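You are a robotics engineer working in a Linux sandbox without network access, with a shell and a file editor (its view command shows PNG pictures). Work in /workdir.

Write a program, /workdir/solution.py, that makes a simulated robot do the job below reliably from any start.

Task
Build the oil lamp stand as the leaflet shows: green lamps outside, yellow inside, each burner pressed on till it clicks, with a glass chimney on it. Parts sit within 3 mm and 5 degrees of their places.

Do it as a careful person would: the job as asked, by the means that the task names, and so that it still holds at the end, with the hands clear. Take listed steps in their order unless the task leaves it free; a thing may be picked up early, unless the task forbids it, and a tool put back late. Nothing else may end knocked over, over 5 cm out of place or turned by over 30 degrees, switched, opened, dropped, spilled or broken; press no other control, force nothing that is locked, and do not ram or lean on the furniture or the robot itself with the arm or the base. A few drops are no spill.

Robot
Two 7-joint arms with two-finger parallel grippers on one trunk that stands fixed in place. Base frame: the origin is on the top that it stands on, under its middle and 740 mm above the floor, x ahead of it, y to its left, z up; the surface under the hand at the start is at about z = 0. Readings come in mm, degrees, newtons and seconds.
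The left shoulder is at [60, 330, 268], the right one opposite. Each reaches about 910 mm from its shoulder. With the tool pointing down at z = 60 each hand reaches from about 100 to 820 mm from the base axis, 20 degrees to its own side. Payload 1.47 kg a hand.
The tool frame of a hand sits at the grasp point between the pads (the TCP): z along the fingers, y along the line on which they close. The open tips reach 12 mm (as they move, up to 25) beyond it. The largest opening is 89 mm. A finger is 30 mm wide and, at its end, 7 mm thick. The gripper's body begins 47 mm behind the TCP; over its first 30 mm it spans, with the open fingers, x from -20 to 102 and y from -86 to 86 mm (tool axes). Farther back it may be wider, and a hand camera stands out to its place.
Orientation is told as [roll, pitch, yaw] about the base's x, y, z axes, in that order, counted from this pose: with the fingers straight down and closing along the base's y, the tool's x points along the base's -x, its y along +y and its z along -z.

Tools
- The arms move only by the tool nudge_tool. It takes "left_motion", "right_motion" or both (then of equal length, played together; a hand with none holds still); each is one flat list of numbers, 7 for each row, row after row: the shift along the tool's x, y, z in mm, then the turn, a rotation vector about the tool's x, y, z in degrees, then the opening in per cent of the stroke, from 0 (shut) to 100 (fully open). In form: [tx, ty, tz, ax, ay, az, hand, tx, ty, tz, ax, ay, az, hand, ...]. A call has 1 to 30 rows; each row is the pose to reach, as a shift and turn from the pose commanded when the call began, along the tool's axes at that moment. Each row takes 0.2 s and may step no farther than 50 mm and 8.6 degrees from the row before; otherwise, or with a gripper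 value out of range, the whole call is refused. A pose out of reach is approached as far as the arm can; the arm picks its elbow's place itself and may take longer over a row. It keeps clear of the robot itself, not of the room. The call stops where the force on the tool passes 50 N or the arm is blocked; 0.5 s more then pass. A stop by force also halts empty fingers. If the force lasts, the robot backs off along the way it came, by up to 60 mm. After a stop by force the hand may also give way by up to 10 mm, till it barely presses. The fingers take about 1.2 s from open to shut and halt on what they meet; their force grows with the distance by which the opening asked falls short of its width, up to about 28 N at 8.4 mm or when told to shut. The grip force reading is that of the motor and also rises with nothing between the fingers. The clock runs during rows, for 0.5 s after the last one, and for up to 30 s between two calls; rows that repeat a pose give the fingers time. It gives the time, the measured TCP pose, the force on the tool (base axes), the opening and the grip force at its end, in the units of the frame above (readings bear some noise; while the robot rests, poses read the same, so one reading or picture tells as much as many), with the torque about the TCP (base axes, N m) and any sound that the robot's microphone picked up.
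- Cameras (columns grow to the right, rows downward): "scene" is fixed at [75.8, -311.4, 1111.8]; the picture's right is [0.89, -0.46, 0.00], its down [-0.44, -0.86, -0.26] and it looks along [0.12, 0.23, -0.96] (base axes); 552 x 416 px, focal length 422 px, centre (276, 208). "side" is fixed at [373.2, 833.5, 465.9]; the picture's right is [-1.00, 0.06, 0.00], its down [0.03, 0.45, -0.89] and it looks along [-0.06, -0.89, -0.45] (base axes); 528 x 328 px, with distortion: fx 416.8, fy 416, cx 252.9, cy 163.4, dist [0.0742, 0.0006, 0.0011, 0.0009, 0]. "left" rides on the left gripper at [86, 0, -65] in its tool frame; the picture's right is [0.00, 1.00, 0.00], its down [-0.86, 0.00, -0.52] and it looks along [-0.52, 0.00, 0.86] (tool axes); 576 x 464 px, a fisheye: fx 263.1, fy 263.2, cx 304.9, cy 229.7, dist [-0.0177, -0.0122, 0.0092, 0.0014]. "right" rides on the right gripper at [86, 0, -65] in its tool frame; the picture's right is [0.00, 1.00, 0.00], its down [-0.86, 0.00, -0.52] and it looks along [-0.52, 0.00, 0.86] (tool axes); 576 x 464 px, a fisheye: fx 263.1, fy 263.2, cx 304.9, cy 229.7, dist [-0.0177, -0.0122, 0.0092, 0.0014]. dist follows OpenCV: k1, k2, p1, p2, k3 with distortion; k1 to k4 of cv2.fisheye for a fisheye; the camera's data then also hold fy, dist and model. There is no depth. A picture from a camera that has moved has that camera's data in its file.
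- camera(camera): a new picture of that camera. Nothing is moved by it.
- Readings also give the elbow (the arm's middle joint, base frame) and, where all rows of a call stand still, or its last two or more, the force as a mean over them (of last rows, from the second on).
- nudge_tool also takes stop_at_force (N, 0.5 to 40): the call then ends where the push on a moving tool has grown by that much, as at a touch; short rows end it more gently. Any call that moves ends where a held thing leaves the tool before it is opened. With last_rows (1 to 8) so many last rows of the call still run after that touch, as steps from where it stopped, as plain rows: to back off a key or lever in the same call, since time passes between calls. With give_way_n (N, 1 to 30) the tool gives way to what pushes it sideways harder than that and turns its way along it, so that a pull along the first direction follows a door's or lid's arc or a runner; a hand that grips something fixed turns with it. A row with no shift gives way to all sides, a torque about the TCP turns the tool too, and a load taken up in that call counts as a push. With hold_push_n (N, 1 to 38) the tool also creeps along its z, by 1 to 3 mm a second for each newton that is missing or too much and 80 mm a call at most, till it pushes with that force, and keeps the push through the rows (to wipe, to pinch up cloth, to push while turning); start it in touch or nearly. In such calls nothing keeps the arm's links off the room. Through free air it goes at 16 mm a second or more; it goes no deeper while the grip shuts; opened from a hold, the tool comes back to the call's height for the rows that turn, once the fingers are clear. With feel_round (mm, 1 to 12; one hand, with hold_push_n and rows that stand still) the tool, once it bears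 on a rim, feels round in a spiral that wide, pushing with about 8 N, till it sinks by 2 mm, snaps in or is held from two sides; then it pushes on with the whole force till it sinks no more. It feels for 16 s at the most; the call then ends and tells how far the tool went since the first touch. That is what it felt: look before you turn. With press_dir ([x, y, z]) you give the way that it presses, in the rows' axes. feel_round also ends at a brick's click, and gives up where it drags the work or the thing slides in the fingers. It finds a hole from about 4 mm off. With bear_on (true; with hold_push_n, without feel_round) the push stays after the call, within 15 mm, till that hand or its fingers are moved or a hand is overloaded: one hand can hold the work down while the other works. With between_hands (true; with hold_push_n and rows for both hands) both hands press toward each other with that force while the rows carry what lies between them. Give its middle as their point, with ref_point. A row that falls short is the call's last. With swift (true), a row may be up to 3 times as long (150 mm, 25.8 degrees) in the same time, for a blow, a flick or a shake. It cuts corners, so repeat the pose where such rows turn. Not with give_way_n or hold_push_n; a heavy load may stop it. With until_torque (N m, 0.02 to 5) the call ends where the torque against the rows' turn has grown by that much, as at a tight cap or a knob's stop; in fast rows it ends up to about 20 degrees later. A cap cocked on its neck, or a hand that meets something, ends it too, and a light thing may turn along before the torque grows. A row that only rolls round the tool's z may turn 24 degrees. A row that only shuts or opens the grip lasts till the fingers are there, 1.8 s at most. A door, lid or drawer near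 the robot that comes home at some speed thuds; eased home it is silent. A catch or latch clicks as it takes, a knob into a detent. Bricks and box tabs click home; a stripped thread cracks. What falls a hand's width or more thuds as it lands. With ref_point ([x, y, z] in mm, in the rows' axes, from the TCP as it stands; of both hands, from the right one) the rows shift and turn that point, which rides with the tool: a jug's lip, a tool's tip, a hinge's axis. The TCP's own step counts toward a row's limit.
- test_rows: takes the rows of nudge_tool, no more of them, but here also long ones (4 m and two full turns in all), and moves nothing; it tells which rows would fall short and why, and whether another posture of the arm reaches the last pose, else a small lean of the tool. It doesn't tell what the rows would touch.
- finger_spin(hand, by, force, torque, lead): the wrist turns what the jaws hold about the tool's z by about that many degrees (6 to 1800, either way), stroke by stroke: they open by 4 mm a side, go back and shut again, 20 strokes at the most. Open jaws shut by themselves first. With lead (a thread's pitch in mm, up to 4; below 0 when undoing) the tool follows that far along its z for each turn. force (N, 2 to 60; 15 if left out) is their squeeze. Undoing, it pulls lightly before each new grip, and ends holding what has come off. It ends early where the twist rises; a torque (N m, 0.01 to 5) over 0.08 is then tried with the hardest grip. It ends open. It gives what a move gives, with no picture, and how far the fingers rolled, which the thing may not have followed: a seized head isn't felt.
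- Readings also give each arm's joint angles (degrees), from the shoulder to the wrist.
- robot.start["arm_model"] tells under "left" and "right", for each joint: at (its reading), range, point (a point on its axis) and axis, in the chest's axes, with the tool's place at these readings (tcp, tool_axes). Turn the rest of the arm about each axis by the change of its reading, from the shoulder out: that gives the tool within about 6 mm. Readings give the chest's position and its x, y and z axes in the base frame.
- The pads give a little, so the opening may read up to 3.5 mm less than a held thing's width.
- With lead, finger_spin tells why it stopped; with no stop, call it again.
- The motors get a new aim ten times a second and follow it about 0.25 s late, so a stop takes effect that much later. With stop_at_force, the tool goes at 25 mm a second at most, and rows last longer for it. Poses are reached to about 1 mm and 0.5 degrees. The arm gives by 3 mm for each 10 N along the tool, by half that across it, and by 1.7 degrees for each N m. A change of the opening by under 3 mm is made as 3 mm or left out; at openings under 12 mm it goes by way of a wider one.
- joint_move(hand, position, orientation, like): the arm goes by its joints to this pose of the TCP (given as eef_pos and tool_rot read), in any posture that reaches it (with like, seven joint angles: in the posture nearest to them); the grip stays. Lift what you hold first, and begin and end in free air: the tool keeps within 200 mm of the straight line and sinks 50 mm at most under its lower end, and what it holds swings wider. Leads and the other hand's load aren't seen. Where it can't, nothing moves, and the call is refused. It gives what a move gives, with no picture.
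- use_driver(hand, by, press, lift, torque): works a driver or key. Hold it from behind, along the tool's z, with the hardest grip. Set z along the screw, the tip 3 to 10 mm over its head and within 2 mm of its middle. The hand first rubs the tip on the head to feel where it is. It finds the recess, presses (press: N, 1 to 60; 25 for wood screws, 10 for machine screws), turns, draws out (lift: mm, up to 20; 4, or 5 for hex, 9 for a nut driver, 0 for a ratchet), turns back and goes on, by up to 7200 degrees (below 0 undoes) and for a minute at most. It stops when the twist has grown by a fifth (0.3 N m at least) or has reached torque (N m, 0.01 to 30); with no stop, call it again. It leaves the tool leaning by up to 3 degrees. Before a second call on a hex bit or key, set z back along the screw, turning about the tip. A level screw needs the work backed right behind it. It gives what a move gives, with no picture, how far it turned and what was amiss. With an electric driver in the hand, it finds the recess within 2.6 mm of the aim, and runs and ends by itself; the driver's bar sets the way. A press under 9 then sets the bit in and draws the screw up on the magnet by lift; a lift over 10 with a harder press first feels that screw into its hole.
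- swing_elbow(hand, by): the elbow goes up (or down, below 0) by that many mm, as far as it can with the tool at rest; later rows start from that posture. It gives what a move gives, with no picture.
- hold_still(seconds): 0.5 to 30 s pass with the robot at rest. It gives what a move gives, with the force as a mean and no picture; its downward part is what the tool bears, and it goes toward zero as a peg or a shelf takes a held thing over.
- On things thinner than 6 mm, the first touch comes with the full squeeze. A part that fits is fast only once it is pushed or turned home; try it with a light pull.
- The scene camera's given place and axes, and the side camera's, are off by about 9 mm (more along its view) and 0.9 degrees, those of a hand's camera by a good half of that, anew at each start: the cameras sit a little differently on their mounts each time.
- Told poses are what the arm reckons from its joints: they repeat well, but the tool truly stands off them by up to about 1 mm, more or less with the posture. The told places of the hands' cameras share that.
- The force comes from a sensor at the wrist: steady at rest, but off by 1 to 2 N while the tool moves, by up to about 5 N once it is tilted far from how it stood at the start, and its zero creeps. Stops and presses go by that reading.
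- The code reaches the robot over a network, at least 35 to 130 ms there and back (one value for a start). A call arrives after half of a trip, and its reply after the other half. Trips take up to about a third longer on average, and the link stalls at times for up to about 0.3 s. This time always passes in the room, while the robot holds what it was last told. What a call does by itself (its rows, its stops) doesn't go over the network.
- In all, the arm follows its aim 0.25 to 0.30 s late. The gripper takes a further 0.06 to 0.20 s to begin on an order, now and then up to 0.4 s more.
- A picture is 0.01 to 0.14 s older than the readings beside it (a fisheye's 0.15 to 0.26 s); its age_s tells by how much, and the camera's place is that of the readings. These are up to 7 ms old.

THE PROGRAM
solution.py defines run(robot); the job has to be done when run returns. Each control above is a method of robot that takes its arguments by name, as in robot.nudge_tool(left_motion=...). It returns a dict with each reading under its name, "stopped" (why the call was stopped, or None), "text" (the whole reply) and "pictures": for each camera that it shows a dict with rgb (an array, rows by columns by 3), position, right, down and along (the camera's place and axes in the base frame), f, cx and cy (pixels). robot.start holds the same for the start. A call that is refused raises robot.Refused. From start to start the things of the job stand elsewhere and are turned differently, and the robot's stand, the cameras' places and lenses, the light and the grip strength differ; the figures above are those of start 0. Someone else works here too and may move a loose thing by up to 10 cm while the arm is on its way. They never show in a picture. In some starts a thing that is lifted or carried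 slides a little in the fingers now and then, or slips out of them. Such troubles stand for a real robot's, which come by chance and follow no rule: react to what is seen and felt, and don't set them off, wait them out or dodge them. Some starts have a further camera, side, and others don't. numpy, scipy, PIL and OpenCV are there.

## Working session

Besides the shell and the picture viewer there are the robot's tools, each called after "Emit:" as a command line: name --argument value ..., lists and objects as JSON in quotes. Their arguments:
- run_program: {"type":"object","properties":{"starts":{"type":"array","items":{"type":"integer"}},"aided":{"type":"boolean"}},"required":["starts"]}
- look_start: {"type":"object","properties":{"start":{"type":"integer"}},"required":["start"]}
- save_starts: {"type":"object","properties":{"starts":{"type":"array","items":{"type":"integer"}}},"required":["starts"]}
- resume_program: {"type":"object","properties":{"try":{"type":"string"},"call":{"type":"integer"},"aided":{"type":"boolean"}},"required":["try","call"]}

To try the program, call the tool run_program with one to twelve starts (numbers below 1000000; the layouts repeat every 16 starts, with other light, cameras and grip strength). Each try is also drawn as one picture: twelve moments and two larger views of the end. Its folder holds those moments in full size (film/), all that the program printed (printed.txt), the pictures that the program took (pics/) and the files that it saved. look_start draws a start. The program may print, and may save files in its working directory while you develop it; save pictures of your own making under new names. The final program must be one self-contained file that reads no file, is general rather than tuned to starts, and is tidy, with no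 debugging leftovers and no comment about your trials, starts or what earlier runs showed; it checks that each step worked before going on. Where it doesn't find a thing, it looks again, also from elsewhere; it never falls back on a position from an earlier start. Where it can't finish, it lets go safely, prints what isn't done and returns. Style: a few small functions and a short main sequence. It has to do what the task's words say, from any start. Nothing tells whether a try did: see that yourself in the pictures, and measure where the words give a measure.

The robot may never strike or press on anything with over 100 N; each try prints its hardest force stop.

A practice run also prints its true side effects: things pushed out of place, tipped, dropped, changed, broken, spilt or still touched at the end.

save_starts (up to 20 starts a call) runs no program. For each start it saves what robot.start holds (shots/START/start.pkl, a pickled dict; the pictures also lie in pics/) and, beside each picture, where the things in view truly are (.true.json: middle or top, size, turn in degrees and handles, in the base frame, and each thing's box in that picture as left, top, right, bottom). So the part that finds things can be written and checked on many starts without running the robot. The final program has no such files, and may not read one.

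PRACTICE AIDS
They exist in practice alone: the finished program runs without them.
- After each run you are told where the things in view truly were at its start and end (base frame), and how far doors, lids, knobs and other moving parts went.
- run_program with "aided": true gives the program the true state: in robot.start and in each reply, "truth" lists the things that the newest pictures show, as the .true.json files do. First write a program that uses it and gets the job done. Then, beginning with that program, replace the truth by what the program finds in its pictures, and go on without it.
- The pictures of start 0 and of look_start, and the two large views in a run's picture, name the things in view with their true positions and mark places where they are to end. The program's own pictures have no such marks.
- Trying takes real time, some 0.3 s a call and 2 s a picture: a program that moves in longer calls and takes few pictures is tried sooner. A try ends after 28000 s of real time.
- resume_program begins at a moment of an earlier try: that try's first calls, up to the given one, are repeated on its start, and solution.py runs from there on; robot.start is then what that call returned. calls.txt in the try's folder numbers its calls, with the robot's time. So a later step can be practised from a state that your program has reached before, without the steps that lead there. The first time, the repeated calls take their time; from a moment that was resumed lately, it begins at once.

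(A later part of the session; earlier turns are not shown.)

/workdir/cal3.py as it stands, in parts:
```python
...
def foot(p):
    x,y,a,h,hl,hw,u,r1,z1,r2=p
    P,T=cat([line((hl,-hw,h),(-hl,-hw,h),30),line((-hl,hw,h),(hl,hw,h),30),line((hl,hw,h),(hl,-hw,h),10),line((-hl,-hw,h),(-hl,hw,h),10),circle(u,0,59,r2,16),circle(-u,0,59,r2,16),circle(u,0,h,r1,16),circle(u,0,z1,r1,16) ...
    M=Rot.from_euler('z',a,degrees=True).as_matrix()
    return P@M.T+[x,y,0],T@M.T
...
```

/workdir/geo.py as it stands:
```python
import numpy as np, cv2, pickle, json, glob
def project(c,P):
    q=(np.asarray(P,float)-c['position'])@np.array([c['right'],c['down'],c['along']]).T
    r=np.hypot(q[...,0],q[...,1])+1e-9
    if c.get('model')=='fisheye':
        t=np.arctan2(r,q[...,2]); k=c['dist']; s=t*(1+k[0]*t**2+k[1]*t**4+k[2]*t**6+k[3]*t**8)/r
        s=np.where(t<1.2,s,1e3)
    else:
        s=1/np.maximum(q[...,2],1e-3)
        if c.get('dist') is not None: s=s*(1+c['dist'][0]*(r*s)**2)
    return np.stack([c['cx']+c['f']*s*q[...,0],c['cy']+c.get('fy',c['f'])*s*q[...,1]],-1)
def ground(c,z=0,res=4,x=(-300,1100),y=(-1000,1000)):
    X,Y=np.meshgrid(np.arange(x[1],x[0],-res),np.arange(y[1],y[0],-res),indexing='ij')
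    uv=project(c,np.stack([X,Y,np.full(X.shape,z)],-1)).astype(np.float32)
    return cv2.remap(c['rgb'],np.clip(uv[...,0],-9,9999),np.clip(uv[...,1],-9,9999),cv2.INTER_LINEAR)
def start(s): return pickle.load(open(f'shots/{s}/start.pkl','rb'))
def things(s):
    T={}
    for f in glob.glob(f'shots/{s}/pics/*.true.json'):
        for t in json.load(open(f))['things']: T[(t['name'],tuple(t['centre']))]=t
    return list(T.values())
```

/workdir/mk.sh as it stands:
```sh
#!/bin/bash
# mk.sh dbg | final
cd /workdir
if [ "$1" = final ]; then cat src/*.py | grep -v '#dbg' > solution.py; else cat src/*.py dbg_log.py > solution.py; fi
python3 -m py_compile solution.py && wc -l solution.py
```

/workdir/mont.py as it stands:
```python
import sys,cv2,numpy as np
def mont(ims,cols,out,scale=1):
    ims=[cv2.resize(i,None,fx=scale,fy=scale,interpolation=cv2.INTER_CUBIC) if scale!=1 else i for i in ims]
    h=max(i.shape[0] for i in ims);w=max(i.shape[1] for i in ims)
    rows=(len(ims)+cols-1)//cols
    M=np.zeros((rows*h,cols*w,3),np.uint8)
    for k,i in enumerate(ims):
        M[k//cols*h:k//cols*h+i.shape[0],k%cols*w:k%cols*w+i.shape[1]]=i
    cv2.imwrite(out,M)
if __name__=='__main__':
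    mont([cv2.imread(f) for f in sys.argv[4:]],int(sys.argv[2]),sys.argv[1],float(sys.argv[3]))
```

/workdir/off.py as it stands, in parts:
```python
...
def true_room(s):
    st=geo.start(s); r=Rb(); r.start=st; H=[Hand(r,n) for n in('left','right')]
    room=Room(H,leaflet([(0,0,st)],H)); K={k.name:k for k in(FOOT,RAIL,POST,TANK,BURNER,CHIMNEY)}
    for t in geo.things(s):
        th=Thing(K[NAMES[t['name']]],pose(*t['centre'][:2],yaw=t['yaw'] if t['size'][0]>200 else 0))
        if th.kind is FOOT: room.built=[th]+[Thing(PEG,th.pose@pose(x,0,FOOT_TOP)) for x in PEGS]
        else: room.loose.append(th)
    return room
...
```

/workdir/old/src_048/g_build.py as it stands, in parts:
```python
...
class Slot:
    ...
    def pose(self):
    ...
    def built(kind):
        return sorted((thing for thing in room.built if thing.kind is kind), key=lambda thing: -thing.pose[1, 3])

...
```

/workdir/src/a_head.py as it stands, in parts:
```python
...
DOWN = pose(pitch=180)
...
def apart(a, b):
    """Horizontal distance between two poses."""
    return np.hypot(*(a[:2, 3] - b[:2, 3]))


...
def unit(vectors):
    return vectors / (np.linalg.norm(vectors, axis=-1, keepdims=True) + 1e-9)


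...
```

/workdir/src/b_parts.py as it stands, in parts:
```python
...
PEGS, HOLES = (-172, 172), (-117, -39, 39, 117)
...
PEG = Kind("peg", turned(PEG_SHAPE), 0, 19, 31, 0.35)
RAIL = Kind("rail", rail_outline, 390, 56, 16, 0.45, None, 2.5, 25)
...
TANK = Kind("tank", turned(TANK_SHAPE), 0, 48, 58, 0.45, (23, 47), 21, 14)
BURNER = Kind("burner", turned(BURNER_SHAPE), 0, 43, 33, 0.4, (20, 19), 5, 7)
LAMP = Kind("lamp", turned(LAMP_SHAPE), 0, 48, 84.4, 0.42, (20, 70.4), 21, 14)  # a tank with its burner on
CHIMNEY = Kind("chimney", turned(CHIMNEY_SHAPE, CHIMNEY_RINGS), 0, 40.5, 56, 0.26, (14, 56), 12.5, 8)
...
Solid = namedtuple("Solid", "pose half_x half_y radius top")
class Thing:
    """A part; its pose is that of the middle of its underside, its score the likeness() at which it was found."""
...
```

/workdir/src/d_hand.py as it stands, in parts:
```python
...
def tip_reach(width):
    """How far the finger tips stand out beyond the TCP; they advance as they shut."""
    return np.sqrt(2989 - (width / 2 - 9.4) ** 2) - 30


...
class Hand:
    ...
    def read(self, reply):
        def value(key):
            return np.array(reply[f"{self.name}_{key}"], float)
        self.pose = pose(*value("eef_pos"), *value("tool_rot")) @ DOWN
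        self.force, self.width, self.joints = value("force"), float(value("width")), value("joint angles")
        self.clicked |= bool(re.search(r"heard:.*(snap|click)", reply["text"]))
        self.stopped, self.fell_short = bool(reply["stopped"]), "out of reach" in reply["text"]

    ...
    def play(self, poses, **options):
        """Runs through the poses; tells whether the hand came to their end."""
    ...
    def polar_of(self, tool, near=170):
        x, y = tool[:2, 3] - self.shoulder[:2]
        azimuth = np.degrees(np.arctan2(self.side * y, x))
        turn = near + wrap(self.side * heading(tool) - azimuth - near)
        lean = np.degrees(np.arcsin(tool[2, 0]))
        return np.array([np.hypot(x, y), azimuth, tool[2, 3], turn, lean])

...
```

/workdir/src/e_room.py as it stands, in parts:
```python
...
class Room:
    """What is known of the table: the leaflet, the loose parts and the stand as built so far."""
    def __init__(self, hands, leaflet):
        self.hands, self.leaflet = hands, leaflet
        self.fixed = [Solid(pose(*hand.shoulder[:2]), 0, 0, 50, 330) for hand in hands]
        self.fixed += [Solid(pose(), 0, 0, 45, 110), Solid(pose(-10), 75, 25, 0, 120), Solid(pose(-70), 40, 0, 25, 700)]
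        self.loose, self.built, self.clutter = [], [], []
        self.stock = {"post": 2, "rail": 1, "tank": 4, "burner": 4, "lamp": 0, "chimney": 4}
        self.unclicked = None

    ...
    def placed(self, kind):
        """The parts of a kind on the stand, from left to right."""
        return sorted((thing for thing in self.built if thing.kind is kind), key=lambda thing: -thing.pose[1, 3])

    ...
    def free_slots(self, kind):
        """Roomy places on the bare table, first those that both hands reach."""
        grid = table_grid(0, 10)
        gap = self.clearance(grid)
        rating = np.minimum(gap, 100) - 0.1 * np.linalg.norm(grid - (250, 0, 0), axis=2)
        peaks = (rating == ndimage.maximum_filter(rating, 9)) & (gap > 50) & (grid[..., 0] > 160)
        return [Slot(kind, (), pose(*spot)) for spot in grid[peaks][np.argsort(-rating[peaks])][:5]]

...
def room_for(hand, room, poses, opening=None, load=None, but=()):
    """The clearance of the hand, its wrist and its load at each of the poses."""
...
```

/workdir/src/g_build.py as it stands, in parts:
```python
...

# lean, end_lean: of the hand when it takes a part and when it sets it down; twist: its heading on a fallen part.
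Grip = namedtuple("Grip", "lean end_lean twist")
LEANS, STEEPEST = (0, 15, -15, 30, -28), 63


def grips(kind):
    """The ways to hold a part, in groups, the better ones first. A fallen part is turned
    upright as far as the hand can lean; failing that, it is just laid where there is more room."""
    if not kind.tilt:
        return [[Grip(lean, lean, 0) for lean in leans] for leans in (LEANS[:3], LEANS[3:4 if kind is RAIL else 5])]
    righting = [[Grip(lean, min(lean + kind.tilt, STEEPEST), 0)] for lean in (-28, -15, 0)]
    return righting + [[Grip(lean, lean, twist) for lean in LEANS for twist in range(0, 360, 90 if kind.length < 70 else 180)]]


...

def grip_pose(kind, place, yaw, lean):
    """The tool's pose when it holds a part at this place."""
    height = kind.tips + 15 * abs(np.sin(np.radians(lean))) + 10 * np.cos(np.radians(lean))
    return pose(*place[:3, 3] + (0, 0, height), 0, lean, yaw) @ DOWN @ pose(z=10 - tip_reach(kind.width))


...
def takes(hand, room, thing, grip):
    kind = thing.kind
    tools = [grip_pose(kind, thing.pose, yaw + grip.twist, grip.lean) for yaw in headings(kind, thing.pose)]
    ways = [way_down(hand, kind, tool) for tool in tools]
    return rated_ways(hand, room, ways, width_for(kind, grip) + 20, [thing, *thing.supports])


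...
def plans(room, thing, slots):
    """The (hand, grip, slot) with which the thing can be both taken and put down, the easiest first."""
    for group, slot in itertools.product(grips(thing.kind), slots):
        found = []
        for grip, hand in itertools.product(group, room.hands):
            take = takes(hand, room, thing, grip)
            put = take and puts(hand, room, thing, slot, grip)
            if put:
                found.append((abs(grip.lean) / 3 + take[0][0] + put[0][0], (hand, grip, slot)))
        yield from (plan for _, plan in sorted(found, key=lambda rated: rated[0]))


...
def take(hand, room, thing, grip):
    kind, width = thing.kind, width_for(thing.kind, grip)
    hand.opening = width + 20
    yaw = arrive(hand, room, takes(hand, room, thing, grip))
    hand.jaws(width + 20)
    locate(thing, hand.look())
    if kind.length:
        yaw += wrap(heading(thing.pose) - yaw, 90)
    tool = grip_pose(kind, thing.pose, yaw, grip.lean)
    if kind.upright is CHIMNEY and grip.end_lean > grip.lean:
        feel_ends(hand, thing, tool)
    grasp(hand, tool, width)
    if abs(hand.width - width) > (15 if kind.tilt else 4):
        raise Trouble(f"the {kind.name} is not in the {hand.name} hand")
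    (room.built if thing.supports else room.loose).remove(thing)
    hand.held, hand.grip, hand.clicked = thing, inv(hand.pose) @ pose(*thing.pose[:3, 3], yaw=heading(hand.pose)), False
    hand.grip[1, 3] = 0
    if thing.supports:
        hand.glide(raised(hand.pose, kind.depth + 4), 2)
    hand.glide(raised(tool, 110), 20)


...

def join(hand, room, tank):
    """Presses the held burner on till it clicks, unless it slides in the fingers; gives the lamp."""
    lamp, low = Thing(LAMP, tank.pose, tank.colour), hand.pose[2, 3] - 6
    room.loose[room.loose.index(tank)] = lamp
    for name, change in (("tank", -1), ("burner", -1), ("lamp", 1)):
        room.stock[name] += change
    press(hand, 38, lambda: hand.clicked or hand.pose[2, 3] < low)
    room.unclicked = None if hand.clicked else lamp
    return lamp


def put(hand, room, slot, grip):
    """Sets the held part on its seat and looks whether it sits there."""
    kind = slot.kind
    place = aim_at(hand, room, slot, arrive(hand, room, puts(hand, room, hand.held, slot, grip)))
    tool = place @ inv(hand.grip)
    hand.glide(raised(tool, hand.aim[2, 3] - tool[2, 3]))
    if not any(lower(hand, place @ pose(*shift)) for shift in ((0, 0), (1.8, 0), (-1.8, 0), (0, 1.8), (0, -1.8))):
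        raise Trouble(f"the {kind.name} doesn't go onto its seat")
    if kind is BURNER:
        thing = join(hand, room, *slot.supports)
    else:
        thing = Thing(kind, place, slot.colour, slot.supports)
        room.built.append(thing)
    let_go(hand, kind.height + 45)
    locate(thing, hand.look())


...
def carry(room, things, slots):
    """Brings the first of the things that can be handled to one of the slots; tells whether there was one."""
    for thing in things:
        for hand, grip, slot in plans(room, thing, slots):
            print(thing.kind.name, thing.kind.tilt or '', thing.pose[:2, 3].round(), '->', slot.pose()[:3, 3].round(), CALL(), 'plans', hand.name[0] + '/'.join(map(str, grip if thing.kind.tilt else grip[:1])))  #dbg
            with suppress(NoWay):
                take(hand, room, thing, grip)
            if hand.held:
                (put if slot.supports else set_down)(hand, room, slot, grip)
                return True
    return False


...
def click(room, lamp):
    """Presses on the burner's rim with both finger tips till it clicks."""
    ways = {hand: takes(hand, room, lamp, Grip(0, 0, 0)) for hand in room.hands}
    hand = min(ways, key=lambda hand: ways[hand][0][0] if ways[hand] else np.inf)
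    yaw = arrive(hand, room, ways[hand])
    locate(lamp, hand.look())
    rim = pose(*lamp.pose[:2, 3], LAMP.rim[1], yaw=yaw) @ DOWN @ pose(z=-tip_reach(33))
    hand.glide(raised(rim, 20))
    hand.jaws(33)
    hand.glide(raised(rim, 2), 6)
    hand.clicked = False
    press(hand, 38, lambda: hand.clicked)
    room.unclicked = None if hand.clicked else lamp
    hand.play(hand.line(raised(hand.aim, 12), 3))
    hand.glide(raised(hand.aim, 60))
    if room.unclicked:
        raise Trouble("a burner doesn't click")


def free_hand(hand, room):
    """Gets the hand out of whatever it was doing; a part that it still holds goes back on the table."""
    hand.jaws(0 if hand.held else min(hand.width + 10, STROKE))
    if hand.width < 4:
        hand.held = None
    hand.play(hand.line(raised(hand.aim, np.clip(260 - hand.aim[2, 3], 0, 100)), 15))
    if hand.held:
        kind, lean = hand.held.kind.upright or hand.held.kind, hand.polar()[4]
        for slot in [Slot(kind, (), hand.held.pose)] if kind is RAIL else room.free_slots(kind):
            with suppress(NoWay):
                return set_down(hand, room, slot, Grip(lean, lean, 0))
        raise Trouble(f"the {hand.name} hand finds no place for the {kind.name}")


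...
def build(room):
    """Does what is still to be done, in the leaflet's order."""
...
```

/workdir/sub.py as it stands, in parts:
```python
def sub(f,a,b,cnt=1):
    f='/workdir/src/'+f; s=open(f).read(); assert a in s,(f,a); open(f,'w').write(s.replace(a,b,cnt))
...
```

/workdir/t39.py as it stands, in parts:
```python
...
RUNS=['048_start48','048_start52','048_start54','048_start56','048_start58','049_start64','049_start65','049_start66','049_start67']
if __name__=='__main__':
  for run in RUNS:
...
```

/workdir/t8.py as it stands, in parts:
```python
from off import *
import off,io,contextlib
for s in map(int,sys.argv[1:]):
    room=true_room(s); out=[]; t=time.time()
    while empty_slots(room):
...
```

```bash
cd /workdir && cat sub.py && python3 - <<'E'
from sub import sub
sub('src/e_room.py','''        self.fixed = [Solid(pose(*hand.shoulder[:2]), 0, 0, 50, 330) for hand in hands]
''','''        self.fixed = [Solid(pose(*hand.shoulder[:2]), 0, 0, *size) for hand in hands for size in ((68, 330), (78, 60))]
''')
sub('src/g_build.py','''# lean, end_lean: of the hand when it takes a part and when it sets it down; twist: its heading on a fallen part.
Grip = namedtuple("Grip", "lean end_lean twist")
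''','''# lean, end_lean: of the hand when it takes a part and when it sets it down; twist: its heading on a fallen part;
# back: how far leaning fingers stay short of the part's middle, where there is no room beyond it.
Grip = namedtuple("Grip", "lean end_lean twist back", defaults=[0, 0])
''')
sub('src/g_build.py','''def grips(kind):
    """The ways to hold a part, in groups, the better ones first. A fallen part is turned
    upright as far as the hand can lean; failing that, it is just laid where there is more room."""
    if not kind.tilt:
        return [[Grip(lean, lean, 0) for lean in leans] for leans in (LEANS[:3], LEANS[3:4 if kind is RAIL else 5])]
    righting = [[Grip(lean, min(lean + kind.tilt, STEEPEST), 0)] for lean in (-28, -15, 0)]
    return righting + [[Grip(lean, lean, twist) for lean in LEANS for twist in range(0, 360, 90 if kind.length < 70 else 180)]]
''','''def grips(kind, to_seat):
    """The ways to hold a part, in groups, the better ones first. A fallen part is turned
    upright as far as the hand can lean; failing that, it is just laid where there is more room."""
    if kind.tilt:
        twists = range(0, 360, 90 if kind.length < 70 else 180)
        righting = [[Grip(lean, min(lean + kind.tilt, STEEPEST))] for lean in (-28, -15, 0)]
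        return righting + [[Grip(lean, lean, twist) for lean in LEANS for twist in twists]]
    groups = [[Grip(lean, lean) for lean in leans] for leans in (LEANS[:3], LEANS[3:4 if kind is RAIL else 5])]
    return groups if to_seat else groups + [[Grip(lean, lean, back=7) for lean in (-28, 30, 45)]]
''')
sub('src/g_build.py','''def grip_pose(kind, place, yaw, lean):
    """The tool's pose when it holds a part at this place."""
    height = kind.tips + 15 * abs(np.sin(np.radians(lean))) + 10 * np.cos(np.radians(lean))
    return pose(*place[:3, 3] + (0, 0, height), 0, lean, yaw) @ DOWN @ pose(z=10 - tip_reach(kind.width))
''','''def grip_pose(kind, place, yaw, lean, back=0):
    """The tool's pose when it holds a part at this place."""
    height = kind.tips + 15 * abs(np.sin(np.radians(lean))) + 10 * np.cos(np.radians(lean))
    pads = pose(*place[:3, 3], yaw=yaw) @ pose(back * np.sign(lean), 0, height, pitch=lean)
    return pads @ DOWN @ pose(z=10 - tip_reach(kind.width))
''')
sub('src/g_build.py','''yaw + grip.twist, grip.lean) for yaw''','''yaw + grip.twist, grip.lean, grip.back) for yaw''')
sub('src/g_build.py','''    for group, slot in itertools.product(grips(thing.kind), slots):
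''','''    for group, slot in itertools.product(grips(thing.kind, any(slot.supports for slot in slots)), slots):
''')
sub('src/g_build.py','''    tool = grip_pose(kind, thing.pose, yaw, grip.lean)
''','''    tool = grip_pose(kind, thing.pose, yaw, grip.lean, grip.back)
''')
sub('src/g_build.py','''def join(hand, room, tank):''','''def centre(hand, room, place):
    """The play of the joints adds up, so the seated part is eased toward its place as counted from the foot."""
    a, b = (peg.pose[:2, 3] for peg in room.placed(PEG))
    off = min(((a + b) / 2 + (b - a) * x / np.ptp(PEGS) - place[:2, 3] for x in (*PEGS, *HOLES, 0)), key=np.linalg.norm)
    distance = np.linalg.norm(off)
    print('    centre', off.round(1))  #dbg
    if 0.4 < distance < 4.5:
        hand.play([pose(*unit(off) * min(distance, 1 if hand.held.kind is CHIMNEY else 2.5)) @ hand.aim] * 3)


def join(hand, room, tank):''')
sub('src/g_build.py','''    else:
        thing = Thing(kind, place, slot.colour, slot.supports)
''','''    else:
        centre(hand, room, place)
        thing = Thing(kind, place, slot.colour, slot.supports)
''')
sub('src/g_build.py','Grip(0, 0, 0)','Grip(0, 0)')
sub('src/g_build.py','Grip(lean, lean, 0))','Grip(lean, lean))')
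sub('src/g_build.py',"grip if thing.kind.tilt else grip[:1]","grip if thing.kind.tilt or grip.back else grip[:1]")
E
./mk.sh dbg
cat > t41.py <<'E'
from off import *
for s in (0,2,5,8,13,15,9,6):
    room=true_room(s); out=[]
    for t in room.loose:
        if t.kind is not RAIL and min(apart(t.pose,pose(*h.shoulder)) for h in room.hands)<140:
            t0=time.time(); sl=room.free_slots(t.kind)[:1]
            ps=[(p[0].name[0],tuple(p[1])[1::2],[ (round(p[0].polar_of(w[-1])[3]),round(room_for(p[0],room,w,t.kind.width+20,but=[t]).min())) for c,w in takes(p[0],room,t,p[1])[:3]]) for p in plans(room,t,sl)]
            print(s,t.kind.name,t.pose[:2,3],str(ps).replace(' ',''),round(time.time()-t0,1))
E
python3 t41.py
```

```text
def sub(f,a,b,cnt=1):
    f='/workdir/src/'+f; s=open(f).read(); assert a in s,(f,a); open(f,'w').write(s.replace(a,b,cnt))
def cut(f,a,b,new):
    """replace from start of a up to (not incl.) b"""
    f='/workdir/src/'+f; s=open(f).read(); i=s.index(a); j=s.index(b,i) if b else len(s); open(f,'w').write(s[:i]+new+s[j:])
1305 solution.py
0 tank [145. 249.] [('l',(-15,),[(179,45),(164,47),(193,38)]),('l',(15,),[(43,15)]),('l',(-28,),[(179,30),(164,30),(193,30)]),('l',(30,),[(42,19),(316,22),(56,24)])] 0.5
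0 chimney [ 155. -369.] [('r',(-28,),[(216,18),(159,11),(116,8)]),('r',(30,),[(50,14),(311,14),(64,9)])] 0.4
2 chimney [  86. -224.] [('r',(-15,),[(181,32),(167,32),(196,32)]),('r',(-28,),[(210,26),(138,23),(224,21)]),('r',(30,),[(44,15),(58,18),(304,19)])] 0.4
2 burner [ 175. -404.] [('r',(-15,),[(177,73),(163,64),(192,67)]),('r',(15,),[(41,27),(56,35),(313,35)]),('r',(-28,),[(149,55),(163,64),(177,73)]),('r',(30,),[(40,36),(26,27),(12,24)])] 0.6
5 post [109. 243.] [('l',(-28,),[(181,29),(167,30),(195,21)]),('l',(30,),[(57,12),(304,12),(43,6)])] 0.3
5 tank [ 175. -274.] [('r',(-15,),[(161,23),(147,29),(191,21)]),('r',(15,),[(312,31),(40,18),(55,23)]),('r',(-28,),[(176,20),(190,21),(162,22)]),('r',(30,),[(25,17),(39,23),(10,15)])] 0.6
5 chimney [191. 301.] [('l',(-15,),[(178,29),(163,30),(192,29)]),('l',(15,),[(41,25),(56,28),(328,11)]),('l',(-28,),[(163,30),(178,27),(206,28)]),('l',(30,),[(41,34),(26,24),(12,22)])] 0.6
8 chimney [155. 263.] [('l',(-15,),[(185,21),(170,17),(156,18)]),('l',(15,),[(321,8)]),('l',(-28,),[(142,21),(185,13),(171,13)]),('l',(30,),[(308,27),(48,17),(322,15)])] 0.6
13 burner [178. 317.] [] 0.2
15 post [106. 234.] [('l',(-15,),[(170,25),(184,25),(199,25)]),('l',(-28,),[(212,26),(142,23),(227,20)]),('l',(30,),[(47,15),(307,19),(61,16)])] 0.5
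9 tank [ 186. -342.] [('r',(-15,),[(204,27),(175,16),(131,28)]),('r',(15,),[(311,29),(39,15),(53,20)]),('r',(-28,),[(203,23),(132,22),(218,15)]),('r',(30,),[(23,15),(9,14),(326,21)])] 0.6
6 tank [-10. 213.] [('l',(-15,),[(181,63),(166,63),(196,40)]),('l',(15,),[(45,32),(317,29),(60,30)]),('l',(-28,),[(152,56),(166,32),(195,25)]),('l',(30,),[(318,37),(332,27),(15,18)])] 0.7Traceback (most recent call last):
  File "<stdin>", line 2, in <module>
  File "/workdir/sub.py", line 2, in sub
    f='/workdir/src/'+f; s=open(f).read(); assert a in s,(f,a); open(f,'w').write(s.replace(a,b,cnt))
                           ~~~~^^^
FileNotFoundError: [Errno 2] No such file or directory: '/workdir/src/src/e_room.py'
```

```bash
cd /workdir && python3 - <<'E'
from sub import sub
G='g_build.py'
sub('e_room.py','''        self.fixed = [Solid(pose(*hand.shoulder[:2]), 0, 0, 50, 330) for hand in hands]
''','''        self.fixed = [Solid(pose(*hand.shoulder[:2]), 0, 0, *size) for hand in hands for size in ((68, 330), (78, 60))]
''')
sub(G,'''# lean, end_lean: of the hand when it takes a part and when it sets it down; twist: its heading on a fallen part.
Grip = namedtuple("Grip", "lean end_lean twist")
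''','''# lean, end_lean: of the hand when it takes a part and when it sets it down; twist: its heading on a fallen part;
# back: how far leaning fingers stay short of the part's middle, where there is no room beyond it.
Grip = namedtuple("Grip", "lean end_lean twist back", defaults=[0, 0])
''')
sub(G,'''def grips(kind):
    """The ways to hold a part, in groups, the better ones first. A fallen part is turned
    upright as far as the hand can lean; failing that, it is just laid where there is more room."""
    if not kind.tilt:
        return [[Grip(lean, lean, 0) for lean in leans] for leans in (LEANS[:3], LEANS[3:4 if kind is RAIL else 5])]
    righting = [[Grip(lean, min(lean + kind.tilt, STEEPEST), 0)] for lean in (-28, -15, 0)]
    return righting + [[Grip(lean, lean, twist) for lean in LEANS for twist in range(0, 360, 90 if kind.length < 70 else 180)]]
''','''def grips(kind, to_seat):
    """The ways to hold a part, in groups, the better ones first. A fallen part is turned
    upright as far as the hand can lean; failing that, it is just laid where there is more room."""
    if kind.tilt:
        twists = range(0, 360, 90 if kind.length < 70 else 180)
        righting = [[Grip(lean, min(lean + kind.tilt, STEEPEST))] for lean in (-28, -15, 0)]
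        return righting + [[Grip(lean, lean, twist) for lean in LEANS for twist in twists]]
    groups = [[Grip(lean, lean) for lean in leans] for leans in (LEANS[:3], LEANS[3:4 if kind is RAIL else 5])]
    return groups if to_seat else groups + [[Grip(lean, lean, back=7) for lean in (-28, 30, 45)]]
''')
sub(G,'''def grip_pose(kind, place, yaw, lean):
    """The tool's pose when it holds a part at this place."""
    height = kind.tips + 15 * abs(np.sin(np.radians(lean))) + 10 * np.cos(np.radians(lean))
    return pose(*place[:3, 3] + (0, 0, height), 0, lean, yaw) @ DOWN @ pose(z=10 - tip_reach(kind.width))
''','''def grip_pose(kind, place, yaw, lean, back=0):
    """The tool's pose when it holds a part at this place."""
    height = kind.tips + 15 * abs(np.sin(np.radians(lean))) + 10 * np.cos(np.radians(lean))
    pads = pose(*place[:3, 3], yaw=yaw) @ pose(back * np.sign(lean), 0, height, pitch=lean)
    return pads @ DOWN @ pose(z=10 - tip_reach(kind.width))
''')
sub(G,'''yaw + grip.twist, grip.lean) for yaw''','''yaw + grip.twist, grip.lean, grip.back) for yaw''')
sub(G,'''    for group, slot in itertools.product(grips(thing.kind), slots):
''','''    for group, slot in itertools.product(grips(thing.kind, any(slot.supports for slot in slots)), slots):
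''')
sub(G,'''    tool = grip_pose(kind, thing.pose, yaw, grip.lean)
''','''    tool = grip_pose(kind, thing.pose, yaw, grip.lean, grip.back)
''')
sub(G,'''def join(hand, room, tank):''','''def centre(hand, room, place):
    """The play of the joints adds up, so the seated part is eased toward its place as counted from the foot."""
    a, b = (peg.pose[:2, 3] for peg in room.placed(PEG))
    off = min(((a + b) / 2 + (b - a) * x / np.ptp(PEGS) - place[:2, 3] for x in (*PEGS, *HOLES, 0)), key=np.linalg.norm)
    distance = np.linalg.norm(off)
    print('    centre', off.round(1))  #dbg
    if 0.4 < distance < 4.5:
        hand.play([pose(*unit(off) * min(distance, 1 if hand.held.kind is CHIMNEY else 2.5)) @ hand.aim] * 3)


def join(hand, room, tank):''')
sub(G,'''    else:
        thing = Thing(kind, place, slot.colour, slot.supports)
''','''    else:
        centre(hand, room, place)
        thing = Thing(kind, place, slot.colour, slot.supports)
''')
sub(G,'Grip(0, 0, 0)','Grip(0, 0)')
sub(G,'Grip(lean, lean, 0))','Grip(lean, lean))')
sub(G,"grip if thing.kind.tilt else grip[:1]","grip if thing.kind.tilt or grip.back else grip[:1]")
E
./mk.sh dbg; python3 t41.py; python3 - <<'E'
import sys; sys.path.insert(0,'/workdir')
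import geo,numpy as np
print([(t['name'].split()[-1],t['centre'][:2]) for t in geo.things(13) if np.hypot(t['centre'][0]-178,t['centre'][1]-317)<220])
E
```

```text
1320 solution.py
0 tank [145. 249.] [('l',(-15,0),[(179,28),(193,20),(164,19)]),('l',(-28,0),[(179,28),(193,20),(164,19)]),('l',(-28,7),[(179,30),(192,27),(165,26)]),('l',(45,7),[(12,25),(25,18),(332,16)]),('l',(30,7),[(318,6),(39,4)])] 0.9
0 chimney [ 155. -369.] [('r',(-28,7),[(160,8)])] 0.4
2 chimney [  86. -224.] [('r',(-15,0),[(181,19),(167,12),(196,11)]),('r',(-28,0),[(195,10),(181,6),(167,5)]),('r',(-28,7),[(194,17),(181,11),(168,11)]),('r',(45,7),[(14,16),(27,9)])] 0.7
2 burner [ 175. -404.] [('r',(-15,0),[(177,45),(163,36),(192,39)]),('r',(15,0),[(313,17),(56,12),(41,9)]),('r',(-28,0),[(163,36),(177,45),(192,39)]),('r',(30,0),[(40,18),(314,20),(55,18)]),('r',(-28,7),[(150,33),(164,43),(177,52)]),('r',(30,7),[(39,22),(53,22),(316,25)]),('r',(45,7),[(38,29),(24,38),(11,45)])] 1.1
5 post [109. 243.] [('l',(-28,0),[(181,9)]),('l',(-28,7),[(181,16),(167,9),(194,8)]),('l',(45,7),[(13,8)])] 0.6
5 tank [ 175. -274.] [('r',(-15,0),[(161,23),(191,21),(176,19)]),('r',(15,0),[(312,9),(55,6)]),('r',(-28,0),[(176,20),(190,21),(162,22)]),('r',(30,0),[(39,9),(313,10),(54,7)]),('r',(-28,7),[(204,22),(190,21),(149,22)]),('r',(30,7),[(37,12),(315,15),(51,12)]),('r',(45,7),[(23,22),(37,20),(10,21)])] 1.1
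5 chimney [191. 301.] [('l',(-15,0),[(178,29),(163,30),(192,29)]),('l',(15,0),[(56,10),(41,7),(314,8)]),('l',(-28,0),[(163,30),(178,27),(206,27)]),('l',(30,0),[(41,16),(55,16),(329,9)]),('l',(-28,7),[(150,29),(164,30),(178,27)]),('l',(30,7),[(39,19),(53,20),(25,12)]),('l',(45,7),[(38,24),(331,32),(52,21)])] 1.2
8 chimney [155. 263.] [('l',(-15,0),[(185,21),(170,17),(200,15)]),('l',(-28,0),[(185,13),(171,13),(199,14)]),('l',(-28,7),[(158,13),(171,10),(185,10)]),('l',(45,7),[(31,12),(325,11),(44,6)]),('l',(30,7),[(45,5),(310,4)])] 0.9
13 burner [178. 317.] [] 0.3
15 post [106. 234.] [('l',(-15,0),[(184,14),(170,10),(199,6)]),('l',(-28,0),[(198,6),(170,4),(184,3)]),('l',(-28,7),[(197,11),(157,9),(184,4)]),('l',(45,7),[(17,13),(30,5)])] 0.8
9 tank [ 186. -342.] [('r',(-15,0),[(204,22),(175,16),(189,16)]),('r',(15,0),[(311,7),(53,5)]),('r',(-28,0),[(203,22),(218,13),(146,8)]),('r',(30,0),[(312,8),(38,6),(52,7)]),('r',(-28,7),[(202,17),(216,12),(134,13)]),('r',(30,7),[(36,10),(314,13),(50,11)]),('r',(45,7),[(8,10),(22,9),(328,9)])] 1.2
6 tank [-10. 213.] [('l',(-15,0),[(181,46),(166,38),(196,37)]),('l',(15,0),[(45,14),(317,11),(60,10)]),('l',(-28,0),[(166,32),(152,28),(195,25)]),('l',(30,0),[(318,19),(59,14),(30,10)]),('l',(-28,7),[(153,35),(139,26),(167,27)]),('l',(30,7),[(320,22),(56,19),(305,19)]),('l',(45,7),[(334,36),(320,27),(306,20)])] 1.3
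[('chimney', [190.0, 444.0]), ('tank', [300.0, 299.0]), ('burner', [178.0, 317.0])]
```

```bash
cd /workdir && cat > t42.py <<'E'
"""offline planning of whole jobs on shuffled layouts"""
from off import *
import io,contextlib,random,copy
LOG=[]
def take(hand,room,thing,grip):
    (room.built if thing.supports else room.loose).remove(thing); hand.held=thing; LOG.append(thing.kind.name[0]+hand.name[0]+(str(grip.lean) if grip.lean else '')+('b' if grip.back else ''))
def put(hand,room,slot,grip):
    if slot.kind is BURNER:
        tank=slot.supports[0]; room.loose[room.loose.index(tank)]=Thing(LAMP,tank.pose,tank.colour)
        for name, change in (("tank", -1), ("burner", -1), ("lamp", 1)): room.stock[name] += change
    else: room.built.append(Thing(slot.kind,slot.pose(),slot.colour,slot.supports))
    hand.held=None
def set_down(hand,room,slot,grip):
    if hand.held.kind is not TANK or not hand.held.supports: LOG[-1]+='!'
    room.loose.append(Thing(slot.kind,slot.pose(),hand.held.colour)); hand.held=None
BASE={}
def layout(n):
    if n%16 not in BASE: BASE[n%16]=true_room(n%16)
    b=BASE[n%16]; room=Room(b.hands,b.leaflet); room.built=[Thing(t.kind,t.pose) for t in b.built]
    room.loose=[Thing(t.kind,t.pose) for t in b.loose]
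    small=[t for t in room.loose if t.kind is not RAIL]; P=[t.pose for t in small]
    if n>=16: random.Random(n).shuffle(P)
    for t,p in zip(small,P): t.pose=p
    for t,c in zip([t for t in small if t.kind is TANK],('green','yellow','yellow','green')): t.colour=c
    return room
if __name__=='__main__':
  for n in eval(sys.argv[1]):
    room=layout(n); LOG.clear(); t0=time.time(); res='ok'
    try:
        with contextlib.redirect_stdout(io.StringIO()): build(room)
    except Trouble as e: res='FAIL %s; left: %s'%(e,[(t.kind.name[:2],*t.pose[:2,3].astype(int).tolist()) for t in room.loose])
    print(n,res,round(time.time()-t0),' '.join(l for l in LOG if '!' in l or 'b' in l[2:]),flush=True)
E
(OMP_NUM_THREADS=1 python3 t42.py "range(0,48)" > v/sim_a.txt 2>&1 &  OMP_NUM_THREADS=1 python3 t42.py "range(48,96)" > v/sim_b.txt 2>&1; wait); cat v/sim_a.txt v/sim_b.txt | grep -vE "^[0-9]+ ok [0-9]+ $" | cut -c1-300; cat v/sim_?.txt | wc -l
```

```text
Traceback (most recent call last):
  File "/workdir/t42.py", line 30, in <module>
    with contextlib.redirect_stdout(io.StringIO()): build(room)
                                                    ~~~~~^^^^^^
  File "<string>", line 1248, in build
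  File "<string>", line 1229, in fill_all
  File "<string>", line 1187, in fill
  File "<string>", line 1175, in carry
  File "<string>", line 1038, in take
  File "<string>", line 1000, in arrive
  File "<string>", line 638, in park
  File "<string>", line 625, in travel
  File "<string>", line 458, in follow
  File "<string>", line 444, in play
AttributeError: 'Rb' object has no attribute 'nudge_tool'
Traceback (most recent call last):
  File "/workdir/t42.py", line 30, in <module>
    with contextlib.redirect_stdout(io.StringIO()): build(room)
                                                    ~~~~~^^^^^^
  File "<string>", line 1248, in build
  File "<string>", line 1229, in fill_all
  File "<string>", line 1187, in fill
  File "<string>", line 1175, in carry
  File "<string>", line 1038, in take
  File "<string>", line 1000, in arrive
  File "<string>", line 638, in park
  File "<string>", line 625, in travel
  File "<string>", line 458, in follow
  File "<string>", line 444, in play
AttributeError: 'Rb' object has no attribute 'nudge_tool'
30
```

```bash
cd /workdir && python3 - <<'E'
s=open('t42.py').read()
s=s.replace("BASE={}","import off\noff.take,off.put,off.set_down=take,put,set_down\nBASE={}")
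open('t42.py','w').write(s)
E
(OMP_NUM_THREADS=1 python3 t42.py "range(0,48)" > v/sim_a.txt 2>&1 &  OMP_NUM_THREADS=1 python3 t42.py "range(48,96)" > v/sim_b.txt 2>&1; wait); cat v/sim_a.txt v/sim_b.txt | grep -vE "^[0-9]+ ok [0-9]+ $" | cut -c1-300; cat v/sim_?.txt | wc -l; head -3 v/sim_a.txt
```

```text
Still running in the background as job /tmp/bash_jobs.1000/c3d7e76636c5 (pid 11009).
```

```bash
cat /tmp/bash_jobs.1000/c3d7e76636c5/stdout
```

```text
16 ok 16 pr45b!
31 ok 20 bl-28b!
80 ok 17 tr45b!
96
0 ok 14 
1 ok 15 
2 ok 15 
```

Emit:
run_program --starts '[84,85,86,87,88,93,95,96]'

```text
start 84: the program ran to its end; ended at 1543 s after 1020 calls; force stops 0; side effects: none; picture: runs/059_start84/film.png
truly, at the start (base frame, mm): stand foot middle [426.0, 74.0, 30.0], turned 69.0 degrees; bamboo post middle [771.0, 498.0, 44.0], turned 89.0 degrees; bamboo post middle [312.0, -233.0, 44.0], turned 20.0 degrees; bamboo rail middle [319.0, 239.0, 8.0], turned -131.0 degrees; lamp tank middle [29.0, -104.0, 29.0], turned -165.0 degrees; lamp chimney middle [103.0, 107.0, 28.0], turned -113.0 degrees; lamp tank middle [708.0, 202.0, 29.0], turned 21.0 degrees; lamp chimney middle [592.0, 314.0, 28.0], turned -161.0 degrees; lamp tank middle [-42.0, -154.0, 29.0], turned 46.0 degrees; lamp chimney middle [479.0, 426.0, 28.0], turned 34.0 degrees; lamp tank middle [623.0, 436.0, 29.0], turned 147.0 degrees; lamp chimney middle [134.0, 29.0, 28.0], turned -13.0 degrees; wick burner middle [430.0, 517.0, 17.0], turned 21.0 degrees; wick burner middle [225.0, -204.0, 17.0], turned -31.0 degrees; wick burner middle [178.0, 274.0, 17.0], turned 101.0 degrees; wick burner middle [196.0, -288.0, 17.0], turned -54.0 degrees
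truly, at the end (base frame, mm): stand foot middle [426.0, 74.0, 30.0], turned 69.0 degrees; bamboo post middle [488.0, 234.0, 72.0], turned 59.0 degrees; bamboo post middle [365.0, -87.0, 72.0], turned 50.0 degrees; bamboo rail middle [427.0, 74.0, 98.0], turned -111.0 degrees; lamp tank middle [384.0, -35.0, 121.0], turned 13.0 degrees; lamp chimney middle [412.0, 38.0, 181.0], turned -142.0 degrees; lamp tank middle [440.0, 110.0, 121.0], turned -27.0 degrees; lamp chimney middle [440.0, 110.0, 181.0], turned 169.0 degrees; lamp tank middle [413.0, 38.0, 121.0], turned -50.0 degrees; lamp chimney middle [469.0, 183.0, 181.0], turned 5.0 degrees; lamp tank middle [468.0, 183.0, 121.0], turned 104.0 degrees; lamp chimney middle [384.0, -36.0, 181.0], turned 51.0 degrees; wick burner middle [468.0, 183.0, 160.0], turned -31.0 degrees; wick burner middle [413.0, 38.0, 160.0], turned 22.0 degrees; wick burner middle [440.0, 110.0, 160.0], turned 26.0 degrees; wick burner middle [384.0, -35.0, 160.0], turned 75.0 degrees

start 85: the simulator could not run this start; take another

start 86: the program ran to its end; ended at 1472 s after 933 calls; force stops 0; side effects: none; picture: runs/059_start86/film.png
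truly, at the start (base frame, mm): stand foot middle [327.0, -17.0, 30.0], turned 90.0 degrees; bamboo post middle [476.0, 151.0, 44.0], turned 173.0 degrees; bamboo post middle [440.0, -458.0, 44.0], turned 175.0 degrees; bamboo rail middle [205.0, 2.0, 8.0], turned -91.0 degrees; lamp tank middle [121.0, -76.0, 29.0], turned 16.0 degrees; lamp chimney middle [190.0, -250.0, 28.0], turned -44.0 degrees; lamp tank middle [79.0, 68.0, 29.0], turned 162.0 degrees; lamp chimney middle [566.0, 321.0, 28.0], turned -71.0 degrees; lamp tank middle [457.0, -125.0, 29.0], turned 174.0 degrees; lamp chimney middle [349.0, 334.0, 28.0], turned -139.0 degrees; lamp tank middle [-10.0, 213.0, 29.0], turned -130.0 degrees; lamp chimney middle [341.0, -330.0, 28.0], turned -158.0 degrees; wick burner middle [469.0, 15.0, 17.0], turned -62.0 degrees; wick burner middle [470.0, -280.0, 17.0], turned 86.0 degrees; wick burner middle [270.0, 355.0, 17.0], turned -158.0 degrees; wick burner middle [294.0, -488.0, 17.0], turned 106.0 degrees
truly, at the end (base frame, mm): stand foot middle [327.0, -17.0, 30.0], turned 90.0 degrees; bamboo post middle [327.0, 155.0, 72.0], turned 157.0 degrees; bamboo post middle [327.0, -190.0, 72.0], turned -125.0 degrees; bamboo rail middle [327.0, -17.0, 98.0], turned -90.0 degrees; lamp tank middle [326.0, 101.0, 121.0], turned -11.0 degrees; lamp chimney middle [327.0, -57.0, 181.0], turned 164.0 degrees; lamp tank middle [326.0, 23.0, 121.0], turned -154.0 degrees; lamp chimney middle [327.0, 22.0, 181.0], turned -115.0 degrees; lamp tank middle [327.0, -57.0, 121.0], turned -126.0 degrees; lamp chimney middle [326.0, 100.0, 181.0], turned -170.0 degrees; lamp tank middle [327.0, -134.0, 121.0], turned -101.0 degrees; lamp chimney middle [327.0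, -134.0, 181.0], turned -111.0 degrees; wick burner middle [326.0, 23.0, 160.0], turned -60.0 degrees; wick burner middle [327.0, -57.0, 160.0], turned 180.0 degrees; wick burner middle [326.0, 101.0, 160.0], turned 163.0 degrees; wick burner middle [327.0, -134.0, 160.0], turned -105.0 degrees

start 87: the program ran to its end; ended at 1321 s after 855 calls; force stops 0; side effects: none; picture: runs/059_start87/film.png
truly, at the start (base frame, mm): stand foot middle [368.0, -123.0, 30.0], turned -92.0 degrees; bamboo post middle [407.0, 264.0, 44.0], turned 65.0 degrees; bamboo post middle [486.0, -169.0, 44.0], turned -140.0 degrees; bamboo rail middle [202.0, -104.0, 8.0], turned 76.0 degrees; lamp tank middle [285.0, -443.0, 29.0], turned 69.0 degrees; lamp chimney middle [226.0, -369.0, 28.0], turned 84.0 degrees; lamp tank middle [231.0, 335.0, 29.0], turned 137.0 degrees; lamp chimney middle [326.0, 212.0, 28.0], turned 43.0 degrees; lamp tank middle [622.0, -431.0, 29.0], turned -56.0 degrees; lamp chimney middle [494.0, 143.0, 28.0], turned 155.0 degrees; lamp tank middle [497.0, 299.0, 29.0], turned 59.0 degrees; lamp chimney middle [294.0, -531.0, 28.0], turned -10.0 degrees; wick burner middle [88.0, 123.0, 17.0], turned 179.0 degrees; wick burner middle [479.0, -639.0, 17.0], turned 1.0 degrees; wick burner middle [184.0, 165.0, 17.0], turned -166.0 degrees; wick burner middle [490.0, -446.0, 17.0], turned 164.0 degrees
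truly, at the end (base frame, mm): stand foot middle [368.0, -123.0, 30.0], turned -92.0 degrees; bamboo post middle [372.0, 49.0, 72.0], turned 80.0 degrees; bamboo post middle [364.0, -295.0, 72.0], turned -154.0 degrees; bamboo rail middle [367.0, -123.0, 98.0], turned 89.0 degrees; lamp tank middle [365.0, -240.0, 121.0], turned 68.0 degrees; lamp chimney middle [366.0, -162.0, 181.0], turned 55.0 degrees; lamp tank middle [369.0, -83.0, 121.0], turned 46.0 degrees; lamp chimney middle [371.0, -6.0, 181.0], turned 14.0 degrees; lamp tank middle [366.0, -163.0, 121.0], turned -101.0 degrees; lamp chimney middle [368.0, -83.0, 181.0], turned 142.0 degrees; lamp tank middle [371.0, -7.0, 121.0], turned 44.0 degrees; lamp chimney middle [365.0, -240.0, 181.0], turned 51.0 degrees; wick burner middle [369.0, -83.0, 160.0], turned -121.0 degrees; wick burner middle [365.0, -240.0, 160.0], turned -119.0 degrees; wick burner middle [371.0, -7.0, 160.0], turned 135.0 degrees; wick burner middle [366.0, -163.0, 160.0], turned -91.0 degrees

start 88: the program ran to its end; ended at 1907 s after 1227 calls; force stops 0; side effects: none; picture: runs/059_start88/film.png
truly, at the start (base frame, mm): stand foot middle [354.0, 9.0, 30.0], turned -86.0 degrees; bamboo post middle [477.0, 221.0, 44.0], turned 174.0 degrees; bamboo post middle [502.0, -52.0, 44.0], turned 72.0 degrees; bamboo rail middle [201.0, 13.0, 8.0], turned 90.0 degrees; lamp tank middle [282.0, -268.0, 29.0], turned 174.0 degrees; lamp chimney middle [361.0, -271.0, 28.0], turned 149.0 degrees; lamp tank middle [346.0, 511.0, 29.0], turned 86.0 degrees; lamp chimney middle [567.0, 268.0, 28.0], turned 127.0 degrees; lamp tank middle [500.0, -153.0, 29.0], turned 164.0 degrees; lamp chimney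 middle [155.0, 263.0, 28.0], turned 83.0 degrees; lamp tank middle [257.0, 297.0, 29.0], turned 61.0 degrees; lamp chimney middle [505.0, -225.0, 28.0], turned 63.0 degrees; wick burner middle [431.0, 367.0, 17.0], turned 63.0 degrees; wick burner middle [313.0, -377.0, 17.0], turned 150.0 degrees; wick burner middle [251.0, 416.0, 17.0], turned -96.0 degrees; wick burner middle [537.0, -374.0, 17.0], turned -101.0 degrees
truly, at the end (base frame, mm): stand foot middle [354.0, 9.0, 30.0], turned -86.0 degrees; bamboo post middle [344.0, 180.0, 72.0], turned 178.0 degrees; bamboo post middle [364.0, -162.0, 72.0], turned 72.0 degrees; bamboo rail middle [354.0, 9.0, 98.0], turned 93.0 degrees; lamp tank middle [347.0, 126.0, 121.0], turned 159.0 degrees; lamp chimney middle [361.0, -271.0, 28.0], turned 149.0 degrees; lamp tank middle [352.0, 48.0, 121.0], turned 22.0 degrees; lamp chimney middle [567.0, 268.0, 28.0], turned 127.0 degrees; lamp tank middle [356.0, -30.0, 121.0], turned -177.0 degrees; lamp chimney middle [155.0, 263.0, 28.0], turned 83.0 degrees; lamp tank middle [4.0, 239.0, 24.0], turned -61.0 degrees; lamp chimney middle [505.0, -225.0, 28.0], turned 63.0 degrees; wick burner middle [352.0, 48.0, 160.0], turned 22.0 degrees; wick burner middle [347.0, 126.0, 160.0], turned -180.0 degrees; wick burner middle [-29.0, 220.0, 24.0], turned 119.0 degrees; wick burner middle [356.0, -30.0, 160.0], turned 4.0 degrees

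start 93: the simulator could not run this start; take another

start 95: the program ran to its end; ended at 1850 s after 1134 calls; force stops 0; side effects: none; picture: runs/059_start95/film.png
truly, at the start (base frame, mm): stand foot middle [388.0, 259.0, 30.0], turned -89.0 degrees; bamboo post middle [106.0, 234.0, 44.0], turned 53.0 degrees; bamboo post middle [438.0, -9.0, 44.0], turned 52.0 degrees; bamboo rail middle [265.0, 224.0, 8.0], turned -86.0 degrees; lamp tank middle [346.0, -244.0, 29.0], turned -138.0 degrees; lamp chimney middle [259.0, -188.0, 28.0], turned -5.0 degrees; lamp tank middle [156.0, 538.0, 29.0], turned -146.0 degrees; lamp chimney middle [392.0, 672.0, 28.0], turned -142.0 degrees; lamp tank middle [296.0, -53.0, 29.0], turned -180.0 degrees; lamp chimney middle [486.0, 351.0, 28.0], turned -3.0 degrees; lamp tank middle [106.0, 653.0, 29.0], turned -125.0 degrees; lamp chimney middle [151.0, 136.0, 28.0], turned -55.0 degrees; wick burner middle [333.0, 518.0, 17.0], turned -11.0 degrees; wick burner middle [500.0, 76.0, 17.0], turned -26.0 degrees; wick burner middle [312.0, 735.0, 17.0], turned 111.0 degrees; wick burner middle [178.0, -43.0, 17.0], turned -38.0 degrees
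truly, at the end (base frame, mm): stand foot middle [388.0, 259.0, 30.0], turned -89.0 degrees; bamboo post middle [386.0, 432.0, 72.0], turned 53.0 degrees; bamboo post middle [391.0, 88.0, 72.0], turned -61.0 degrees; bamboo rail middle [388.0, 261.0, 98.0], turned -89.0 degrees; lamp tank middle [391.0, 143.0, 121.0], turned -142.0 degrees; lamp chimney middle [390.0, 143.0, 181.0], turned -3.0 degrees; lamp tank middle [387.0, 299.0, 121.0], turned 139.0 degrees; lamp chimney middle [387.0, 377.0, 181.0], turned 174.0 degrees; lamp tank middle [389.0, 221.0, 121.0], turned -120.0 degrees; lamp chimney middle [387.0, 298.0, 181.0], turned -63.0 degrees; lamp tank middle [387.0, 378.0, 121.0], turned 130.0 degrees; lamp chimney middle [389.0, 220.0, 181.0], turned -11.0 degrees; wick burner middle [387.0, 299.0, 160.0], turned 169.0 degrees; wick burner middle [389.0, 221.0, 160.0], turned -90.0 degrees; wick burner middle [387.0, 378.0, 160.0], turned 39.0 degrees; wick burner middle [391.0, 143.0, 160.0], turned -1.0 degrees

start 96: the simulator could not run this start; take another
```

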